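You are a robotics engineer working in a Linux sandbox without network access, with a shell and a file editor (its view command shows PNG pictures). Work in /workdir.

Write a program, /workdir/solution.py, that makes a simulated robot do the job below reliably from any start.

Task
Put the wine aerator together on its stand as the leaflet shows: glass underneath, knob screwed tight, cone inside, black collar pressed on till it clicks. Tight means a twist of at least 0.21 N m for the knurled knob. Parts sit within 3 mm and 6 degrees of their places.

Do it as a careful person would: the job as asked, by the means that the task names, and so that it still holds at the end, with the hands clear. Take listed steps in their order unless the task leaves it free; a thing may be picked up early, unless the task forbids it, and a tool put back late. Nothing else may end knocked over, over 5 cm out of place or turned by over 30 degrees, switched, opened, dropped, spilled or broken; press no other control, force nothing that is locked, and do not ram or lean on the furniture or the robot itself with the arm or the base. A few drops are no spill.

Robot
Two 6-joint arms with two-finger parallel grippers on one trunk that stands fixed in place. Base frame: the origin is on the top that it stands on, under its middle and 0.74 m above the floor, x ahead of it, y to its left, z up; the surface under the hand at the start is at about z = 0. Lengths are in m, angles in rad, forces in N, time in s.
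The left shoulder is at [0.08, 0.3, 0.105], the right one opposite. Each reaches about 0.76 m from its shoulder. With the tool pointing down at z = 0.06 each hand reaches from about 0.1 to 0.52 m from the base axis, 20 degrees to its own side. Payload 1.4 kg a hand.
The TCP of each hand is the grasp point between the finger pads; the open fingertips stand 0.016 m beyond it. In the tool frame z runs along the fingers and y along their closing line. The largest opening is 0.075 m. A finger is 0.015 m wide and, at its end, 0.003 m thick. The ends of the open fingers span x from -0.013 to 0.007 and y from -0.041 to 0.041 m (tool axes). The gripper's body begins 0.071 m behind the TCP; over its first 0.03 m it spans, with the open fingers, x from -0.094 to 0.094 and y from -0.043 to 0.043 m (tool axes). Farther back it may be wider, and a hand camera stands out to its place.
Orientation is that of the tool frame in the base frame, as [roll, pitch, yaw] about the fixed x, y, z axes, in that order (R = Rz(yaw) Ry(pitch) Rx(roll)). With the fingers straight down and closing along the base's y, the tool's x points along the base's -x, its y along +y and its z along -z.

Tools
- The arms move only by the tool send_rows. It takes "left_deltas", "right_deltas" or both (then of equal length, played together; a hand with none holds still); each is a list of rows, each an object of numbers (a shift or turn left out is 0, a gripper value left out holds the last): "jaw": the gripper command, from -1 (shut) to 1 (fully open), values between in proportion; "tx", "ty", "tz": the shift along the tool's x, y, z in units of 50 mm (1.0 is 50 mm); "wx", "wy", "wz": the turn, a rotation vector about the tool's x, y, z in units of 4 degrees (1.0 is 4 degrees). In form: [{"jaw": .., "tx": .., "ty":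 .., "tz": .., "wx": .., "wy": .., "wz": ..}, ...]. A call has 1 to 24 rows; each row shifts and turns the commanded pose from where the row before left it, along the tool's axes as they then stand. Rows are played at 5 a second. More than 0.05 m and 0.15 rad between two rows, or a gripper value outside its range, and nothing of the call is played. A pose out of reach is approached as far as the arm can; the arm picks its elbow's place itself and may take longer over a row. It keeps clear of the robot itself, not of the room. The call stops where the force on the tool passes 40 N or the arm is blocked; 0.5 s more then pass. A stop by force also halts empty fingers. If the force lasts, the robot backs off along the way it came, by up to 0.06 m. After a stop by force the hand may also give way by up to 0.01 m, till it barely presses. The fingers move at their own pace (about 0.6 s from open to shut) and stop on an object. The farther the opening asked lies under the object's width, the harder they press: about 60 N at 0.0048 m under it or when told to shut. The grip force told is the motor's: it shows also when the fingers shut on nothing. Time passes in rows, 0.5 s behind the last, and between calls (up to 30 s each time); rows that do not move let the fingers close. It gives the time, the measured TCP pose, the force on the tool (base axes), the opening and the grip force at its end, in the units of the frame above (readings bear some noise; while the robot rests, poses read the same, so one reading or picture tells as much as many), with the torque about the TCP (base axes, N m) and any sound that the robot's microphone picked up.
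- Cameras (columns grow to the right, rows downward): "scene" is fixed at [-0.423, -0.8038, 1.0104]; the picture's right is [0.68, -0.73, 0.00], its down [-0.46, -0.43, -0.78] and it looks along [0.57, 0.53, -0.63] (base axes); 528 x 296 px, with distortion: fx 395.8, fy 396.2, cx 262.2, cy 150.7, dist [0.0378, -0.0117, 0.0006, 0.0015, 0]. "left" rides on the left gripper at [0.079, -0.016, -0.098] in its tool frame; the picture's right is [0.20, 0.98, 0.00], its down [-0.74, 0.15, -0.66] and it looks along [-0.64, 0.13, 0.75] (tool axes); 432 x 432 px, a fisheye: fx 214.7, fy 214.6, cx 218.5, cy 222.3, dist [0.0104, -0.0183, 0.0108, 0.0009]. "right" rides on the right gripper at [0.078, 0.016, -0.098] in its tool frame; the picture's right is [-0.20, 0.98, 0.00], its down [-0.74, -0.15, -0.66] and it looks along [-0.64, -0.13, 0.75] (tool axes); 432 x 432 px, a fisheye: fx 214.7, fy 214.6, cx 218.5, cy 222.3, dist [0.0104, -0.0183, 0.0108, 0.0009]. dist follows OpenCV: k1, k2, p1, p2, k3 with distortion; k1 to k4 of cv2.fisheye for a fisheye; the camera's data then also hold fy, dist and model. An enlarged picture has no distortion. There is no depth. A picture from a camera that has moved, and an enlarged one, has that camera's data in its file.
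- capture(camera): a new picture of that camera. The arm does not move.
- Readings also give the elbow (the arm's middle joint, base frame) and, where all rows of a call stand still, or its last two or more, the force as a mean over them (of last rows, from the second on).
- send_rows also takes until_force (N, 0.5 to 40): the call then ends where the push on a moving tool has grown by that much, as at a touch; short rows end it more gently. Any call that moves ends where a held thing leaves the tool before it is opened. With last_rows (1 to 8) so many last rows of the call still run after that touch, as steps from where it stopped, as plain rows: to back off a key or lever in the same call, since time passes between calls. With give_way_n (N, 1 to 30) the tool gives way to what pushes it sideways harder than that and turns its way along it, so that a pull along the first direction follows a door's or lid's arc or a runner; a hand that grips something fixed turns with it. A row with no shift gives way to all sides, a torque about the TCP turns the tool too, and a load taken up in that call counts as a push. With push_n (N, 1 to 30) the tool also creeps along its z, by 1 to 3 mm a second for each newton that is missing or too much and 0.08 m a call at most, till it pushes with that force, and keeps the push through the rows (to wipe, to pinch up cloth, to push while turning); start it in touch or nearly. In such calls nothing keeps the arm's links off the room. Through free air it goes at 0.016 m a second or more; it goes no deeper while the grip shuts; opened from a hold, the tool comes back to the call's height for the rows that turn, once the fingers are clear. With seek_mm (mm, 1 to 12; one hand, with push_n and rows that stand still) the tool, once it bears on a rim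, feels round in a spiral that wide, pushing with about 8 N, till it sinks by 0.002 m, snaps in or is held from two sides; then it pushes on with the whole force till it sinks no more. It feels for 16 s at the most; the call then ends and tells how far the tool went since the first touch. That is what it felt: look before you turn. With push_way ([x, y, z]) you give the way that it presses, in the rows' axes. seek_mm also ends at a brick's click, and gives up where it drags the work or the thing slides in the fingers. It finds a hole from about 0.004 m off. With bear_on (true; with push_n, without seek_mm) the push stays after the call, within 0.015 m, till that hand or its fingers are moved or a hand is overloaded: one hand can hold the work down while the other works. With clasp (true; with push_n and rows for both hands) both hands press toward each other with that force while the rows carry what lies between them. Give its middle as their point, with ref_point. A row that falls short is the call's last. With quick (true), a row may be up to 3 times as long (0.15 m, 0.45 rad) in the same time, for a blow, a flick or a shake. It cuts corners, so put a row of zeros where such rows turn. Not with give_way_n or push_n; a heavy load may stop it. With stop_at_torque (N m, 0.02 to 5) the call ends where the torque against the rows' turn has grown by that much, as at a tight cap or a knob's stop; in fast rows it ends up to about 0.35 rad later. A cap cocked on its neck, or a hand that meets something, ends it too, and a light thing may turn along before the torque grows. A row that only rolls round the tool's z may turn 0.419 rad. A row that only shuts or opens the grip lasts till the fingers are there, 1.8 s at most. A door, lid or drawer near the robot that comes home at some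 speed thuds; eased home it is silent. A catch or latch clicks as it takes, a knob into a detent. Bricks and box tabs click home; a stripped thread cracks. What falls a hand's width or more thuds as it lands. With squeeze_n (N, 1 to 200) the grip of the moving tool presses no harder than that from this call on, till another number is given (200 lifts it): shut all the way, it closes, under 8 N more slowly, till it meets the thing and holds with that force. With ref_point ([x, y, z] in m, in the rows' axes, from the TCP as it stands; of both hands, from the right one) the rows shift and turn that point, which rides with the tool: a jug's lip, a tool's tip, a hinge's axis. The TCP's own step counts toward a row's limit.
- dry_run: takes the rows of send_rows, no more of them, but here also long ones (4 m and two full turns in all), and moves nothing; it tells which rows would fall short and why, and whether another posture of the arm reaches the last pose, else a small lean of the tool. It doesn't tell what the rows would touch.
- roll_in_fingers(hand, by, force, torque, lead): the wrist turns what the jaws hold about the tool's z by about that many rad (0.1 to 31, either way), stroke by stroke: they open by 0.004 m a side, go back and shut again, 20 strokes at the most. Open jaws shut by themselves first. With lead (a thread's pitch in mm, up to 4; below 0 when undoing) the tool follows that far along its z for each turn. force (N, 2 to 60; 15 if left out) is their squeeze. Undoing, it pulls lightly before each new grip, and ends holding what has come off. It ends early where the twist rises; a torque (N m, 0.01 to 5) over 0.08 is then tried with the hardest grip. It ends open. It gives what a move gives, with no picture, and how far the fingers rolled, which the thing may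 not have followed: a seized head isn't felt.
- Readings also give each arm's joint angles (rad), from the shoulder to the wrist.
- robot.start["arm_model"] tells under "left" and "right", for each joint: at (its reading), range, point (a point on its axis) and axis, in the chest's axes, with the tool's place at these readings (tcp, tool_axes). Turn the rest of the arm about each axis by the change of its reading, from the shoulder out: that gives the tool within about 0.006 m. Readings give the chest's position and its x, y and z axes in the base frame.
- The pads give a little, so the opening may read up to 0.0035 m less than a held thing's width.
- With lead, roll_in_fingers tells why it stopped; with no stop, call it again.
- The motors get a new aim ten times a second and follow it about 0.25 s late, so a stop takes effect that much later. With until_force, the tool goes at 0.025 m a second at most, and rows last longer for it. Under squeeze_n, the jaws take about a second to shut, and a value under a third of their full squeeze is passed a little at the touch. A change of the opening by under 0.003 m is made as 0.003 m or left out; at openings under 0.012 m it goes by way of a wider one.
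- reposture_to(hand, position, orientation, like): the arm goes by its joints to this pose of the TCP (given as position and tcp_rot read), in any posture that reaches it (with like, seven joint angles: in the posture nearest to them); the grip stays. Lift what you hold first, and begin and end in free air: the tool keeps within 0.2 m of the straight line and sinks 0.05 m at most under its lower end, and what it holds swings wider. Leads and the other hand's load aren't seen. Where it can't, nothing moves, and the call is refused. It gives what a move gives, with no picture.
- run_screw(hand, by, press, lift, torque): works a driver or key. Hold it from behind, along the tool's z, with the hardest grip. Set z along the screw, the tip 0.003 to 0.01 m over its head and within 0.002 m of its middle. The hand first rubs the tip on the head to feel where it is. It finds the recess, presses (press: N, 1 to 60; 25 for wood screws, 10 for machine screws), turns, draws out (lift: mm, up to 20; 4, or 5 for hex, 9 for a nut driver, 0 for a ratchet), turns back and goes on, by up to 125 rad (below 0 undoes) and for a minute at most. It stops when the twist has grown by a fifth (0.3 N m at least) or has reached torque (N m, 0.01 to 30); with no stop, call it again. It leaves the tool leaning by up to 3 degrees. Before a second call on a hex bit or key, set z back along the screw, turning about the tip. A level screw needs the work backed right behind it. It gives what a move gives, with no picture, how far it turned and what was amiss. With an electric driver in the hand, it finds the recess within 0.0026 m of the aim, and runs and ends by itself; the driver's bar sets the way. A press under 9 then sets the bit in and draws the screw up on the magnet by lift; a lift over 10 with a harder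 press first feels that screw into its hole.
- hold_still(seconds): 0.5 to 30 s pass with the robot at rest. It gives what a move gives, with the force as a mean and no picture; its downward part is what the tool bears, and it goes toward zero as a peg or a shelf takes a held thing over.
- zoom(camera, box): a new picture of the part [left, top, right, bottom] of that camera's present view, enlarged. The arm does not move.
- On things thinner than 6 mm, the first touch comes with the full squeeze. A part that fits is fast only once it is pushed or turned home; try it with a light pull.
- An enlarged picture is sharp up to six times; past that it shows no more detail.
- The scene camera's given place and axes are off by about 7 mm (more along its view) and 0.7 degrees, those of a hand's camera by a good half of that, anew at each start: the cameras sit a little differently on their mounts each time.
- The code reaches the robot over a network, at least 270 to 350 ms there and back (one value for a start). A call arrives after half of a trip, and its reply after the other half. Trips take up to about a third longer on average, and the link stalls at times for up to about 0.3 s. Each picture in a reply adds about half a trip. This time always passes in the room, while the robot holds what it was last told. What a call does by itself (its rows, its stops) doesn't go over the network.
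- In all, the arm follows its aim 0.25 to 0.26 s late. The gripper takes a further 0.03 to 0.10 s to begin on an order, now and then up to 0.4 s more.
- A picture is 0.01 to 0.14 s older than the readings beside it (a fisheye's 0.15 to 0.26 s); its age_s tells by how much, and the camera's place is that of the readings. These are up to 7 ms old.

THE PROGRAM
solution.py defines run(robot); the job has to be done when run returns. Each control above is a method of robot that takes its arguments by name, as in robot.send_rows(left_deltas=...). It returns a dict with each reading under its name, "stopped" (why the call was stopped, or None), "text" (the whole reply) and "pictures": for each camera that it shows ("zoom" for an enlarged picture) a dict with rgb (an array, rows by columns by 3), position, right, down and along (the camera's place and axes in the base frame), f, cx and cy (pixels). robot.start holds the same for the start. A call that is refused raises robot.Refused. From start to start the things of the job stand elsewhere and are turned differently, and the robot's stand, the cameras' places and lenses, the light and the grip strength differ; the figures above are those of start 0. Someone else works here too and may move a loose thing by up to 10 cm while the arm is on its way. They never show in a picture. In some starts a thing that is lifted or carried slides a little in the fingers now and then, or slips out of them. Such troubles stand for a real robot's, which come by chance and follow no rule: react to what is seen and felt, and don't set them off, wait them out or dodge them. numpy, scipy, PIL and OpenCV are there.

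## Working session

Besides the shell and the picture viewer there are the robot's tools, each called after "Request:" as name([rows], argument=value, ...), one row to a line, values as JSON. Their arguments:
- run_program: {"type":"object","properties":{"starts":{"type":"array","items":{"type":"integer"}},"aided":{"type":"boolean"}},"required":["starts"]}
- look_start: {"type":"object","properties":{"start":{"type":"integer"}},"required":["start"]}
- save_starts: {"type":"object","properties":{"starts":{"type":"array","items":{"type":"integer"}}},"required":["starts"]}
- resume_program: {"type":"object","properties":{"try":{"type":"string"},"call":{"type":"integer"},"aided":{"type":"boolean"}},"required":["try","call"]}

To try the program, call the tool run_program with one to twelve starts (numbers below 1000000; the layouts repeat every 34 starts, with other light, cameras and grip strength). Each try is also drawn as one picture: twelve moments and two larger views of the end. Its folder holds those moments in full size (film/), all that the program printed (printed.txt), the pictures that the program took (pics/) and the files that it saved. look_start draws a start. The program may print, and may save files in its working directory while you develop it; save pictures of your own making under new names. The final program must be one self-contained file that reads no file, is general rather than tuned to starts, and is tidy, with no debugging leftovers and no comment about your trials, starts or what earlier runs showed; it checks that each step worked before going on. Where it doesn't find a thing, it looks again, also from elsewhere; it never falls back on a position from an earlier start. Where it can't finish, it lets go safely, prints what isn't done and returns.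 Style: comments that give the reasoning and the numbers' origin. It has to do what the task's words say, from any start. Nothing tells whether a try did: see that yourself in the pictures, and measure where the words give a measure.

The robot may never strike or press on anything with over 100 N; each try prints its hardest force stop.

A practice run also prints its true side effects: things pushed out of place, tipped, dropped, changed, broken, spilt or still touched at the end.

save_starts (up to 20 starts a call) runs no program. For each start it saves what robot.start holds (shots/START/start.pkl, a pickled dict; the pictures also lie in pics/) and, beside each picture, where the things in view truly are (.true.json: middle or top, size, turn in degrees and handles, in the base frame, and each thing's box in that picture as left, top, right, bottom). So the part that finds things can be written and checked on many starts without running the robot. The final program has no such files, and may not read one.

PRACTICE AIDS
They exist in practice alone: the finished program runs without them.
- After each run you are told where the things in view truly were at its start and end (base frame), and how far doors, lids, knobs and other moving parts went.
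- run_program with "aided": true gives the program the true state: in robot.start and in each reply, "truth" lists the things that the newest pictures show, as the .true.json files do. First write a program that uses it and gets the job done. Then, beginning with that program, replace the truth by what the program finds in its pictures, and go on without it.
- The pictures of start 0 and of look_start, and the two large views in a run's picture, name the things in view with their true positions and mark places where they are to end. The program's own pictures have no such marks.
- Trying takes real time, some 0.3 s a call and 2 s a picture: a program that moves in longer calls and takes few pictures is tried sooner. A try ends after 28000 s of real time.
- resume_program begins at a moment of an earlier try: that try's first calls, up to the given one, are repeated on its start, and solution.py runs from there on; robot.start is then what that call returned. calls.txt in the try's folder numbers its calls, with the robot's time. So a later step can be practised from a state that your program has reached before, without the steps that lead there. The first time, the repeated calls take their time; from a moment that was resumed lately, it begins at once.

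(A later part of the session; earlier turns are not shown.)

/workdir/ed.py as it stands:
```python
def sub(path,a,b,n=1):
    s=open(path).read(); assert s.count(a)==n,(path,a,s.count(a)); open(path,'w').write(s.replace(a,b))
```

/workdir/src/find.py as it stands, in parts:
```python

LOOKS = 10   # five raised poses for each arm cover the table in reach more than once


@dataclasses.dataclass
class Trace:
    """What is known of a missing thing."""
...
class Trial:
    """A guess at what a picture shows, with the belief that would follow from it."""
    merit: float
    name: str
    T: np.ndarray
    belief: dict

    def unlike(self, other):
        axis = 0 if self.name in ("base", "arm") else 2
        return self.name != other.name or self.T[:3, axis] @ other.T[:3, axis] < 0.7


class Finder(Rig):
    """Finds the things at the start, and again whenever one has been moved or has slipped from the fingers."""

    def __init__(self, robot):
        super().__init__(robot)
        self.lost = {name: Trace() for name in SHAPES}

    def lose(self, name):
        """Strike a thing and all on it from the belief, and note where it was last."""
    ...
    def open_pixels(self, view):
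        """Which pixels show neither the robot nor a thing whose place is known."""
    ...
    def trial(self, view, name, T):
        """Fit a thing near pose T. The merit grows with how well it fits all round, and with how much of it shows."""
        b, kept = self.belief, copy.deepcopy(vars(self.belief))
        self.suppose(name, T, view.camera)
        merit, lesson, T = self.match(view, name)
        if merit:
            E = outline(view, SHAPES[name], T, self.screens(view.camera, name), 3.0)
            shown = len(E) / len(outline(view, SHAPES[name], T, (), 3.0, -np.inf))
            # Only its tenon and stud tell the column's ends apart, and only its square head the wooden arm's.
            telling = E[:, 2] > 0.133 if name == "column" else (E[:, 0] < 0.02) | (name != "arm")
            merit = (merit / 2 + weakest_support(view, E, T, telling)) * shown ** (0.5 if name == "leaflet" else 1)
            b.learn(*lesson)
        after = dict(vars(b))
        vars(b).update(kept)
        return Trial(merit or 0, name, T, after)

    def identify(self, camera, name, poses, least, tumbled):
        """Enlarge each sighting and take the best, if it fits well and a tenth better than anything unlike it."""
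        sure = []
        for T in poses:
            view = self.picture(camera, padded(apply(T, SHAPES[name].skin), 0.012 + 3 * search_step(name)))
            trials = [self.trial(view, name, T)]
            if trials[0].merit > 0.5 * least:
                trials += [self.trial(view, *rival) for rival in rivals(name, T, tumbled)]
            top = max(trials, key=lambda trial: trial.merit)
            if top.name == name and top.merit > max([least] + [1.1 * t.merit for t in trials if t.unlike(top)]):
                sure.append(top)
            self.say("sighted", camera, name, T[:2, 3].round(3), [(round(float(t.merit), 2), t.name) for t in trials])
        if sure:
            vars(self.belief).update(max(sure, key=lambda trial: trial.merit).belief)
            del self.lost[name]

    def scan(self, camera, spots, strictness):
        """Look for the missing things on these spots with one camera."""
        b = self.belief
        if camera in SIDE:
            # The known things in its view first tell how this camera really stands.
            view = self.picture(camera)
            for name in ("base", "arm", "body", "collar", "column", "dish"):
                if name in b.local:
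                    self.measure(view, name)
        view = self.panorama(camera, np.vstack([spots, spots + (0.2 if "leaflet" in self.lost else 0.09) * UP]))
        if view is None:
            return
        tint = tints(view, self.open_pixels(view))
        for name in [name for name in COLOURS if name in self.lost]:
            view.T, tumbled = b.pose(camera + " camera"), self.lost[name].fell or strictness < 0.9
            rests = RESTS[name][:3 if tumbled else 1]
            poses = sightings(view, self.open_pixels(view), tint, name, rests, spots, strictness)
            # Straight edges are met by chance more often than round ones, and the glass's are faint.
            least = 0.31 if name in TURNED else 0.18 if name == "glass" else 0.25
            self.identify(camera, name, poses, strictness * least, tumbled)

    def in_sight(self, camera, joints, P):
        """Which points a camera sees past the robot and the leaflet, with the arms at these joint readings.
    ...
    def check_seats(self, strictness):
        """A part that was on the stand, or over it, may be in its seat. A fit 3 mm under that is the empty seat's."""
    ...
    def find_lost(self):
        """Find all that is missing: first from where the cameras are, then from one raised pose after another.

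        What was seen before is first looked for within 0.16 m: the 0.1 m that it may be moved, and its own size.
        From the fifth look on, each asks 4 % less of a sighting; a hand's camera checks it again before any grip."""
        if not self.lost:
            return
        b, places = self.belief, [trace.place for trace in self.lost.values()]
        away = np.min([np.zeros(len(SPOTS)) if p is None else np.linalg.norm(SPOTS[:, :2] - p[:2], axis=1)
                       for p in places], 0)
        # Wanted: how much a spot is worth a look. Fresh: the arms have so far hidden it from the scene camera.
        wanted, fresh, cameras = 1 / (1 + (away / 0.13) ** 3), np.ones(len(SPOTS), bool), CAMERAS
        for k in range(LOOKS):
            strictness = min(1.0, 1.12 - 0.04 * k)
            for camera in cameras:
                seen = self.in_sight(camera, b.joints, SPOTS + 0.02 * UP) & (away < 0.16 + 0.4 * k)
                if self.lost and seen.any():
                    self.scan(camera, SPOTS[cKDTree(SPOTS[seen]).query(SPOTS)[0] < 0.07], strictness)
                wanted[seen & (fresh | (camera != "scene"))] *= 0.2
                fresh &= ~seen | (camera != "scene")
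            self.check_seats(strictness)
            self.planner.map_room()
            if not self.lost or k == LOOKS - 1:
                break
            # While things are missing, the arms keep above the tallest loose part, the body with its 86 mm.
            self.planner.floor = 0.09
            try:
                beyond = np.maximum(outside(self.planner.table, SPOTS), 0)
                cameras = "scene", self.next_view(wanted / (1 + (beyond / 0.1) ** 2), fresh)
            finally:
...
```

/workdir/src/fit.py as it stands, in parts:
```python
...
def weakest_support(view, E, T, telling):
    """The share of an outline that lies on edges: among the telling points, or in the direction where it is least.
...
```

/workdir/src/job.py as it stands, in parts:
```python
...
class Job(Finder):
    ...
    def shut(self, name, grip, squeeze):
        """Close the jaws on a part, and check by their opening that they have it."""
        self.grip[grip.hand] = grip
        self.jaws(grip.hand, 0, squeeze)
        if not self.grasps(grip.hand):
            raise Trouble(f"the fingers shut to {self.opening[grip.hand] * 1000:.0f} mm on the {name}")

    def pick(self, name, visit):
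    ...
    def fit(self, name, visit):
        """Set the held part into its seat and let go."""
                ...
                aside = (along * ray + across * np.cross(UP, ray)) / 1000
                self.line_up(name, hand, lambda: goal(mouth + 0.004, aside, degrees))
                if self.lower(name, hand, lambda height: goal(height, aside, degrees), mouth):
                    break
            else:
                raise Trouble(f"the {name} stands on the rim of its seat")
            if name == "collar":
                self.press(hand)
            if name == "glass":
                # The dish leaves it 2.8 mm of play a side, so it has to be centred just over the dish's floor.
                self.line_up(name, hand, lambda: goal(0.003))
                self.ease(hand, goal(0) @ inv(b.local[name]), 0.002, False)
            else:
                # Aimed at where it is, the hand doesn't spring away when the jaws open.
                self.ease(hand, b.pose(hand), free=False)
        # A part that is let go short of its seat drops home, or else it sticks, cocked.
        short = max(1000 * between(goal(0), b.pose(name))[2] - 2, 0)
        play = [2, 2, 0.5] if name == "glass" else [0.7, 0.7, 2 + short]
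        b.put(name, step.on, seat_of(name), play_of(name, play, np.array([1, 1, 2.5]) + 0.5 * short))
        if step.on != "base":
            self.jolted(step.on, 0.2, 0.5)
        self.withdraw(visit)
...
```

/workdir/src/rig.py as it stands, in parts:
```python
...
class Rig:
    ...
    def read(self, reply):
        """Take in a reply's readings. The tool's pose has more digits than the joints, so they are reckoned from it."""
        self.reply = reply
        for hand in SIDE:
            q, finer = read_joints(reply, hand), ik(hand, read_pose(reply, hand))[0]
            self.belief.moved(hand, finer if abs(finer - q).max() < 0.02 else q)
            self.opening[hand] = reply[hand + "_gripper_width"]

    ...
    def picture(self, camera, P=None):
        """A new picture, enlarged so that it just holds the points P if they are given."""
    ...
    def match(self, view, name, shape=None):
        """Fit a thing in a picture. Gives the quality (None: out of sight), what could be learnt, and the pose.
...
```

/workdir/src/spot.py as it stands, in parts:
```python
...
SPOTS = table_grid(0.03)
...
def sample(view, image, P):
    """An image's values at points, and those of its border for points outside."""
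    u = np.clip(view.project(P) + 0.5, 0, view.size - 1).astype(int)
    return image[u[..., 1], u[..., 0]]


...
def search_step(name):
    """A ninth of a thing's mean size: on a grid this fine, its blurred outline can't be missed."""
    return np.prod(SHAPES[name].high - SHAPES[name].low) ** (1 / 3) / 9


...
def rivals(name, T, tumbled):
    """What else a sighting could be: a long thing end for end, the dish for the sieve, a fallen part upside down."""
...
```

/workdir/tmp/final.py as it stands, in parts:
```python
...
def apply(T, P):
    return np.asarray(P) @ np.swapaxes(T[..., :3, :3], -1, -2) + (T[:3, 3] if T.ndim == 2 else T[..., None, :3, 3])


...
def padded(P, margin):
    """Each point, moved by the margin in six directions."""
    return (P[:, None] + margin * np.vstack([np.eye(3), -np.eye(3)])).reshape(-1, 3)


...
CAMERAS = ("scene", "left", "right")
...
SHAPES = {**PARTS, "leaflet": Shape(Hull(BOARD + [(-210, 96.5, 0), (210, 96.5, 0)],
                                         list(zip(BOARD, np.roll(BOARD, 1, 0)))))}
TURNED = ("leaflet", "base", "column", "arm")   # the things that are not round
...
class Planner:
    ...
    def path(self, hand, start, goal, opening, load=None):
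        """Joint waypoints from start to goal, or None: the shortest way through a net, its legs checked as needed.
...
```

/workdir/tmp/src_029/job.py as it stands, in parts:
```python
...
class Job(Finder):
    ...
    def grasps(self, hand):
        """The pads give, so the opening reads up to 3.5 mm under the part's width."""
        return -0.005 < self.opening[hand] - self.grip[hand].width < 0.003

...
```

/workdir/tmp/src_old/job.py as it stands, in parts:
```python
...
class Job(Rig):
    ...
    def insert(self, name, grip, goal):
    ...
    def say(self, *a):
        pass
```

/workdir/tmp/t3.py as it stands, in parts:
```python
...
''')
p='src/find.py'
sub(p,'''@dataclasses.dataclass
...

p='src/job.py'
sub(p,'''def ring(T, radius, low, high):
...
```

View /workdir/tmp/a.png

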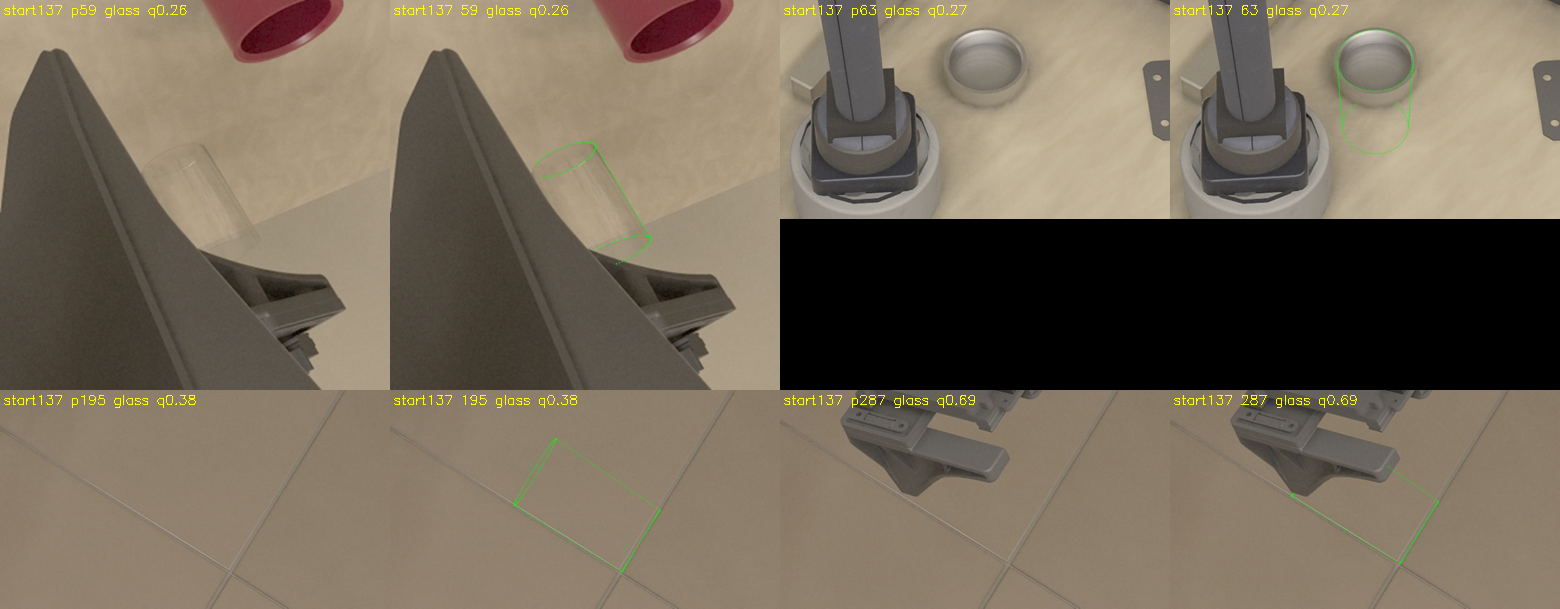

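```bash
cd /workdir && cat > t50.py <<'E'
import re,glob,sys,collections
import numpy as np
R=collections.defaultdict(lambda:([],[]))
for f in sorted(glob.glob(sys.argv[1] if len(sys.argv)>1 else 'runs/04[0-9]_start*/log.txt')):
    fits=[]
    for l in open(f):
        m=re.match(r'\s+fit(\d+)@(\d+) (\w+) (\w+) q=([\d.]+) .* vs truth ?(\[.*\])?',l)
        if m: fits.append((int(m[2]),m[4],np.array(m[6][1:-1].split(),float) if m[6] else None)); continue
        m=re.match(r'\s*(\d+) .*sighted (\w+) (\w+) \[.*?\] (\[.*\])',l)
        if m:
            tr=eval(m[4]); own=[x for x in fits if x[0]==int(m[1])]; fits=[]
            if len(own)!=len(tr): continue
            i=max(range(len(tr)),key=lambda i:tr[i][0])
            if tr[i][1]!=m[3] or own[i][2] is None or m[3]=='leaflet': continue
            R[m[3]][int(np.linalg.norm(own[i][2])>35)].append((tr[i][0],f.split('/')[1][:3]+'/'+f.split('start')[1].split('/')[0],m[2][0]))
for n,(t,f) in R.items():
    a=np.array([x[0] for x in t]); print(n,'true n',len(a),'pct',np.percentile(a,[5,10,25,50,75]).round(2),'| false n',len(f),sorted(f,reverse=True)[:6], 'p90',np.percentile([x[0] for x in f] or [0],90).round(2))
E
python t50.py
```

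```text
base true n 97 pct [0.4  0.48 0.55 0.62 0.66] | false n 19 [(0.7, '045/127', 's'), (0.68, '045/127', 's'), (0.56, '045/130', 's'), (0.55, '045/130', 's'), (0.21, '044/121', 's'), (0.18, '040/19', 's')] p90 0.58
body true n 140 pct [0.03 0.03 0.04 0.39 0.63] | false n 99 [(0.13, '045/130', 'l'), (0.13, '045/130', 'l'), (0.13, '045/130', 'l'), (0.11, '045/130', 'l'), (0.1, '045/130', 'r'), (0.1, '045/130', 'l')] p90 0.09
arm true n 85 pct [0.1  0.12 0.29 0.51 0.59] | false n 23 [(0.33, '042/47', 's'), (0.3, '042/27', 's'), (0.29, '040/22', 'r'), (0.17, '043/110', 'l'), (0.16, '044/117', 's'), (0.15, '043/105', 's')] p90 0.27
knob true n 65 pct [0.32 0.38 0.47 0.53 0.61] | false n 0 [] p90 0.0
column true n 139 pct [0.14 0.24 0.36 0.44 0.49] | false n 564 [(0.3, '042/25', 'l'), (0.25, '040/23', 's'), (0.24, '043/106', 's'), (0.23, '044/124', 'l'), (0.22, '045/129', 'l'), (0.22, '043/112', 's')] p90 0.15
dish true n 67 pct [0.33 0.49 0.57 0.69 0.79] | false n 102 [(0.12, '045/132', 's'), (0.12, '044/123', 's'), (0.12, '044/123', 's'), (0.12, '040/21', 's'), (0.12, '040/14', 's'), (0.1, '044/128', 's')] p90 0.06
sieve true n 65 pct [0.35 0.38 0.47 0.54 0.62] | false n 108 [(0.12, '045/133', 's'), (0.07, '044/128', 's'), (0.07, '040/19', 's'), (0.06, '044/128', 's'), (0.06, '042/25', 's'), (0.06, '040/13', 's')] p90 0.05
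cone true n 61 pct [0.31 0.35 0.38 0.43 0.46] | false n 194 [(0.15, '042/26', 's'), (0.14, '042/26', 's'), (0.13, '043/107', 's'), (0.13, '043/105', 's'), (0.13, '042/26', 's'), (0.12, '042/26', 's')] p90 0.09
glass true n 67 pct [0.17 0.19 0.26 0.37 0.52] | false n 325 [(0.26, '045/137', 's'), (0.2, '045/137', 's'), (0.19, '042/28', 'l'), (0.18, '043/111', 'l'), (0.18, '042/47', 's'), (0.18, '042/47', 's')] p90 0.1
collar true n 61 pct [0.36 0.42 0.47 0.52 0.56] | false n 19 [(0.08, '045/130', 'l'), (0.05, '045/130', 's'), (0.05, '045/129', 's'), (0.04, '045/130', 's'), (0.04, '045/130', 's'), (0.04, '045/130', 's')] p90 0.05
```

```bash
cd /workdir && cat > tmp/f3.py <<'E'
import sys; sys.path.insert(0,'/workdir')
from ed import sub
p='src/find.py'
sub(p,'''    T: np.ndarray
    belief: dict

    def unlike(self, other):
        axis = 0 if self.name in ("base", "arm") else 2
        return self.name != other.name or self.T[:3, axis] @ other.T[:3, axis] < 0.7
''','''    T: np.ndarray
    eye: np.ndarray
    belief: dict

    def unlike(self, other):
        axis = 0 if self.name in ("base", "arm") else 2
        return self.name != other.name or self.T[:3, axis] @ other.T[:3, axis] < 0.7

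    def near(self, place):
        """Within what a camera may err before it has been checked against the others."""
        return place is not None and np.linalg.norm((self.T[:3, 3] - place)[:2]) < 0.035

    def bears_out(self, other):
        """What only looks like a thing, on the floor say, is not in the same place when seen from elsewhere."""
        return self.near(other.T[:3, 3]) and not self.unlike(other) and np.linalg.norm(self.eye - other.eye) > 0.05
''')
sub(p,'''        self.lost = {name: Trace() for name in SHAPES}
''','''        self.lost = {name: Trace() for name in SHAPES}
        self.hints = []   # sightings that wait for a second look
''')
sub(p,'''            merit = (merit / 2 + weakest_support(view, E, T, telling)) * shown ** (0.5 if name == "leaflet" else 1)
''','''            if name == "glass":
                # Other things show through it, and their strong edges say nothing for it.
                telling = sample(view, self.open_pixels(view), apply(T, E[:, :3]))
                shown *= telling.mean()
            merit = (merit / 2 + weakest_support(view, E, T, telling)) * shown ** (0.5 if name == "leaflet" else 1)
''')
sub(p,'return Trial(merit or 0, name, T, after)','return Trial(merit or 0, name, T, view.T[:3, 3], after)')
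s=open(p).read(); i=s.index('    def identify('); j=s.index('    def scan(')
s=s[:i]+'''    def identify(self, camera, name, poses, tumbled):
        """Enlarge each sighting, and take the best that fits a tenth better than anything unlike it.

        One picture is enough for a strong fit. A fair one needs a second, as does any where the thing was just missed."""
        fair, strong = MERITS["straight" if name in TURNED else "clear" if SHAPES[name].clear else "round"]
        found, hints = [], [hint for hint in self.hints if hint.name == name]
        poses = poses + [hint.T for hint in hints[-3:] if self.in_sight(camera, self.belief.joints, hint.T[None, :3, 3])]
        for T in poses:
            view = self.picture(camera, padded(apply(T, SHAPES[name].skin), 0.012 + 3 * search_step(name)))
            trials = [self.trial(view, name, T)]
            if trials[0].merit > 0.7 * fair:
                trials += [self.trial(view, *rival) for rival in rivals(name, T, tumbled)]
            top = max(trials, key=lambda trial: trial.merit)
            if top.name == name and top.merit > max([fair] + [1.1 * t.merit for t in trials if t.unlike(top)]):
                if any(map(top.bears_out, hints)) or (top.merit > strong and not top.near(self.lost[name].place)):
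                    found.append(top)
                else:
                    self.hints.append(top)
            self.say("sighted", camera, name, T[:2, 3].round(3), [(round(float(t.merit), 2), t.name) for t in trials])
        if found:
            vars(self.belief).update(max(found, key=lambda trial: trial.merit).belief)
            del self.lost[name]

'''+s[j:]
open(p,'w').write(s)
sub(p,'''            # Straight edges are met by chance more often than round ones, and the glass's are faint.
            least = 0.31 if name in TURNED else 0.18 if name == "glass" else 0.25
            self.identify(camera, name, poses, strictness * least, tumbled)
''','''            self.identify(camera, name, poses, tumbled)
''')
sub(p,'''more than once
''','''more than once
# What counts as a fair and as a strong sighting. Straight edges are met by chance more often than round ones, and the
# glass's are faint. Chance seldom reaches the first; a thing in plain view is well over the second.
MERITS = {"straight": (0.22, 0.34), "round": (0.17, 0.27), "clear": (0.12, 0.25)}
''')
sub(p,'''        From the fifth look on, each asks 4 % less of a sighting; a hand's camera checks it again before any grip."""''','''        From the fifth look on, each is 4 % less strict about where a closer look is worth its while."""''')
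sub(p,'''        wanted, fresh, cameras = 1 / (1 + (away / 0.13) ** 3), np.ones(len(SPOTS), bool), CAMERAS
        for k in range(LOOKS):
            strictness = min(1.0, 1.12 - 0.04 * k)
''','''        wanted, fresh, cameras = 0.05 + 1 / (1 + (away / 0.13) ** 3), np.ones(len(SPOTS), bool), CAMERAS
        self.hints = []
        for k in range(LOOKS):
            strictness, old = min(1.0, 1.12 - 0.04 * k), len(self.hints)
''')
sub(p,'''            self.check_seats(strictness)
''','''            for hint in self.hints[old:]:
                # The few spots round a hint count about as much as a whole view of others.
                wanted[np.linalg.norm(SPOTS - hint.T[:3, 3], axis=1) < 0.045] += 30 * (hint.name in self.lost)
            self.check_seats(strictness)
''')
sub('src/job.py','''        if not self.grasps(grip.hand):
            raise''','''        if not self.grasps(grip.hand):
            self.lose(name)
            raise''')
E
python tmp/f3.py; cat t37.py | head -30; cat t47.py; ls runs/045_start130/ck_*|tr '\n' ' '; cat t31.py | head -40
```

```text
from t9 import *
def from_ck(path):
    d=pickle.load(open(path,'rb')); b=Belief(); b.__dict__.update(d['belief']); p=Planner(b); p.rest=d['planner']['rest']; p.free=ConvexHull(d['planner']['free']); p.table=ConvexHull(d['planner']['table']); return b,p
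if __name__=='__main__':
  b,p=from_ck('runs/040_start13/ck_98.pkl'); name='dish'; T=b.pose(name); print(T[:3,3],{h:np.degrees(b.correction(h)).round(1) for h in SIDE})
  for g in grips(name):
    tool=T@spins(name)@g.tool; Q,m=p.solve(g.hand,tool)
    ok=m>.0
    if not ok.any(): continue
    r,o=p.clearance(g.hand,Q,g.opening,p.things(),p.rest[OTHER[g.hand]]); r[~ok]=-1; i=r.argmax()
    P,radii,air=arm_balls(g.hand,Q[i]+b.correction(g.hand),g.opening); own=len(UPPER_BALLS)+len(FORE_BALLS)
    gd=(guard_distance(P)-radii-air)[own:]; md=(Balls(MAST_BALLS[:12,:3],MAST_BALLS[:12,3]+.004).distance(P)-radii-air)
    print(g.hand,round(lean(g)),'n',ok.sum(),'room %.1f margin %.2f over %.2f'%(1000*r[i],m[i],o[i]),'guard %.1f (%d) mast %.1f (%d)'%(1000*gd.min(),gd.argmin(),1000*md.min(),md.argmin()-own),'take',p.take(name,g).cost)
from t9 import *
def tumble(s,name,k,rng):
    b=world(s); p=Planner(b); p.map_room()
    for h in SIDE: p.choose_rest(h); b.joints[h]=p.rest[h]
    for o in itertools.takewhile(name.__ne__,STEPS): b.put(o,STEPS[o].on,seat_of(o),spread(0,0))
    at=b.pose(name)[:3,3]*[1,1,0]
    b.put(name,None,pose(p=at)@turn(2,rng.uniform(0,6.28))@RESTS[name][k],spread(0,0)); o=[]
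    for _ in range(3):
        plan=p.somehow(p.plan,name)
        if plan is None: o.append('FAIL(takes %d)'%len(p.takes(name))); break
        o.append('%s%s%+d %.1f'%('' if plan.spot is None else '~',plan.take.grip.hand[0],round(lean(plan.take.grip)),plan.cost))
        if plan.spot is None: break
        b.put(name,None,plan.spot,spread(0,0))
    return ' '.join(o)
rng=np.random.default_rng(1)
for name,k in [(a.split(':')[0],int(a.split(':')[1])) for a in sys.argv[1:]]:
    print(name,k,' | '.join(tumble(s,name,k,rng) for s in (0,2,3,4,5,6,7,8,10,11)),flush=True)
runs/045_start130/ck_1096.pkl runs/045_start130/ck_1305.pkl runs/045_start130/ck_138.pkl runs/045_start130/ck_1535.pkl runs/045_start130/ck_172.pkl runs/045_start130/ck_1740.pkl runs/045_start130/ck_1955.pkl runs/045_start130/ck_216.pkl runs/045_start130/ck_2166.pkl runs/045_start130/ck_2397.pkl runs/045_start130/ck_253.pkl runs/045_start130/ck_292.pkl runs/045_start130/ck_327.pkl runs/045_start130/ck_542.pkl runs/045_start130/ck_551.pkl runs/045_start130/ck_557.pkl runs/045_start130/ck_570.pkl runs/045_start130/ck_577.pkl runs/045_start130/ck_882.pkl """scan() on stored panoramas, crops as zooms"""
from t28 import *
for run in sys.argv[1:]:
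    known=None
    for p in panos(run)[:7]:
        v,j,things=prep(p); b=j.belief; t=time.time(); j.lost={n:Trace() for n in SHAPES}; log=[]
        def pic(cam,P=None):
            v.T=b.pose(cam+' camera'); z=crop(v,P) if P is not None else copy.copy(v); return z
        j.picture=pic; j.panorama=lambda *a: v.halved(); j.say=lambda *a: log.append(a)
        j.lens={c:View(x) for c,x in pickle.load(open('shots/0/start.pkl','rb'))['pictures'].items()}
        w=v.halved(); free=j.open_pixels(w); spots=SPOTS[sample(w,free,SPOTS)|sample(w,free,SPOTS+.1*UP)]
        if len(spots)<5: continue
        vis={n:sample(w,free,apply(T,SHAPES[n].skin)).mean() for n,T in things.items()}
        T00=v.T.copy(); j.scan(v.camera,spots,1); v.T=T00; bad=[]; miss=[]
        for n,S in SHAPES.items():
            if n in b.local:
                V=v.T@inv(b.pose(v.camera+' camera'))@b.pose(n); T=things.get(n)
                if T is None or not(np.linalg.norm(apply(V,S.middle)-apply(T,S.middle))<(.05 if n=='leaflet' else .02) and (n not in TURNED or V[:2,2*(n=='column')]@T[:2,2*(n=='column')]>.96)): bad.append((n,None if T is None else err(T,V),[a[3:] for a in log if a[2]==n]))
            elif vis.get(n,0)>(.5 if n=='leaflet' else .8): miss.append((n,[a[4] for a in log if a[2]==n]))
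        print(p[14:-4],'%.0fs'%(time.time()-t),len(log),'found',11-len(j.lost),'L'*('leaflet' in b.local),'miss',miss,*(['BAD',bad] if bad else []),flush=True)
```

```bash
cd /workdir; ls; wc -l src/*.py; cat mk.sh fin.sh rs.sh; ./fin.sh tmp/final.py; awk 'length>120' tmp/final.py
```

```text
cmp.py
dev.py
dims.py
ed.py
exp
fin.sh
fing.py
fv.py
lay.py
mk.sh
mock.py
pd.py
pics
rel.py
rs.sh
runs
sheet.py
shots
solution.py
spot_var.py
src
src_043
src_044
st.py
start0
survey.py
t.py
t10.py
t11.py
t12.py
t13.py
t14.py
t15.py
t16.py
t17.py
t18.py
t19.py
t2.py
t20.py
t21.py
t22.py
t23.py
t24.py
t25.py
t26.py
t27.py
t28.py
t29.py
t3.py
t30.py
t31.py
t32.py
t33.py
t34.py
t35.py
t36.py
t37.py
t38.py
t39.py
t4.py
t40.py
t41.py
t42.py
t43.py
t44.py
t45.py
t46.py
t47.py
t48.py
t49.py
t5.py
t50.py
t6.py
t7.py
t8.py
t9.py
tmp
   114 src/belief.py
    81 src/body.py
    64 src/cam.py
   299 src/find.py
   197 src/fit.py
   488 src/job.py
   202 src/kin.py
    37 src/parts.py
   402 src/plan.py
   250 src/rig.py
   172 src/shape.py
    65 src/spec.py
   168 src/spot.py
  2539 total
#!/bin/bash
# usage: mk.sh [exp files...]  -> solution.py (core + dev files)
cat src/{kin,cam,shape,parts,spec,body,fit,belief,plan,rig,spot,find,job}.py "$@" > solution.py
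#!/bin/bash
# the final program: the sources without the logging lines
cd /workdir; cat src/{kin,cam,shape,parts,spec,body,fit,belief,plan,rig,spot,find,job}.py | grep -v '^ *self\.\(say\|note\)(' > ${1:-solution.py}
#!/bin/bash
# usage: rs.sh RUN CALL NSTEPS  -> solution.py that goes on from a checkpoint until NSTEPS steps are done
cat > exp/resume.py <<F
class Enough(BaseException): pass
def run(robot):
    class K(J):
        def advance(j,name):
            if len(j.done)>=$3: raise Enough
            super().advance(name)
        def find_fingers(j,h): pass
    def f():
        j=restore(dev(K),robot,'$1',$2); j.planner.caution=1
        try: finish(j)
        except Enough: pass
    logged(f)
F
./mk.sh exp/util.py exp/harness.py exp/e17.py exp/resume.py
        One picture is enough for a strong fit. A fair one needs a second, as does any where the thing was just missed."""
        poses = poses + [hint.T for hint in hints[-3:] if self.in_sight(camera, self.belief.joints, hint.T[None, :3, 3])]
```

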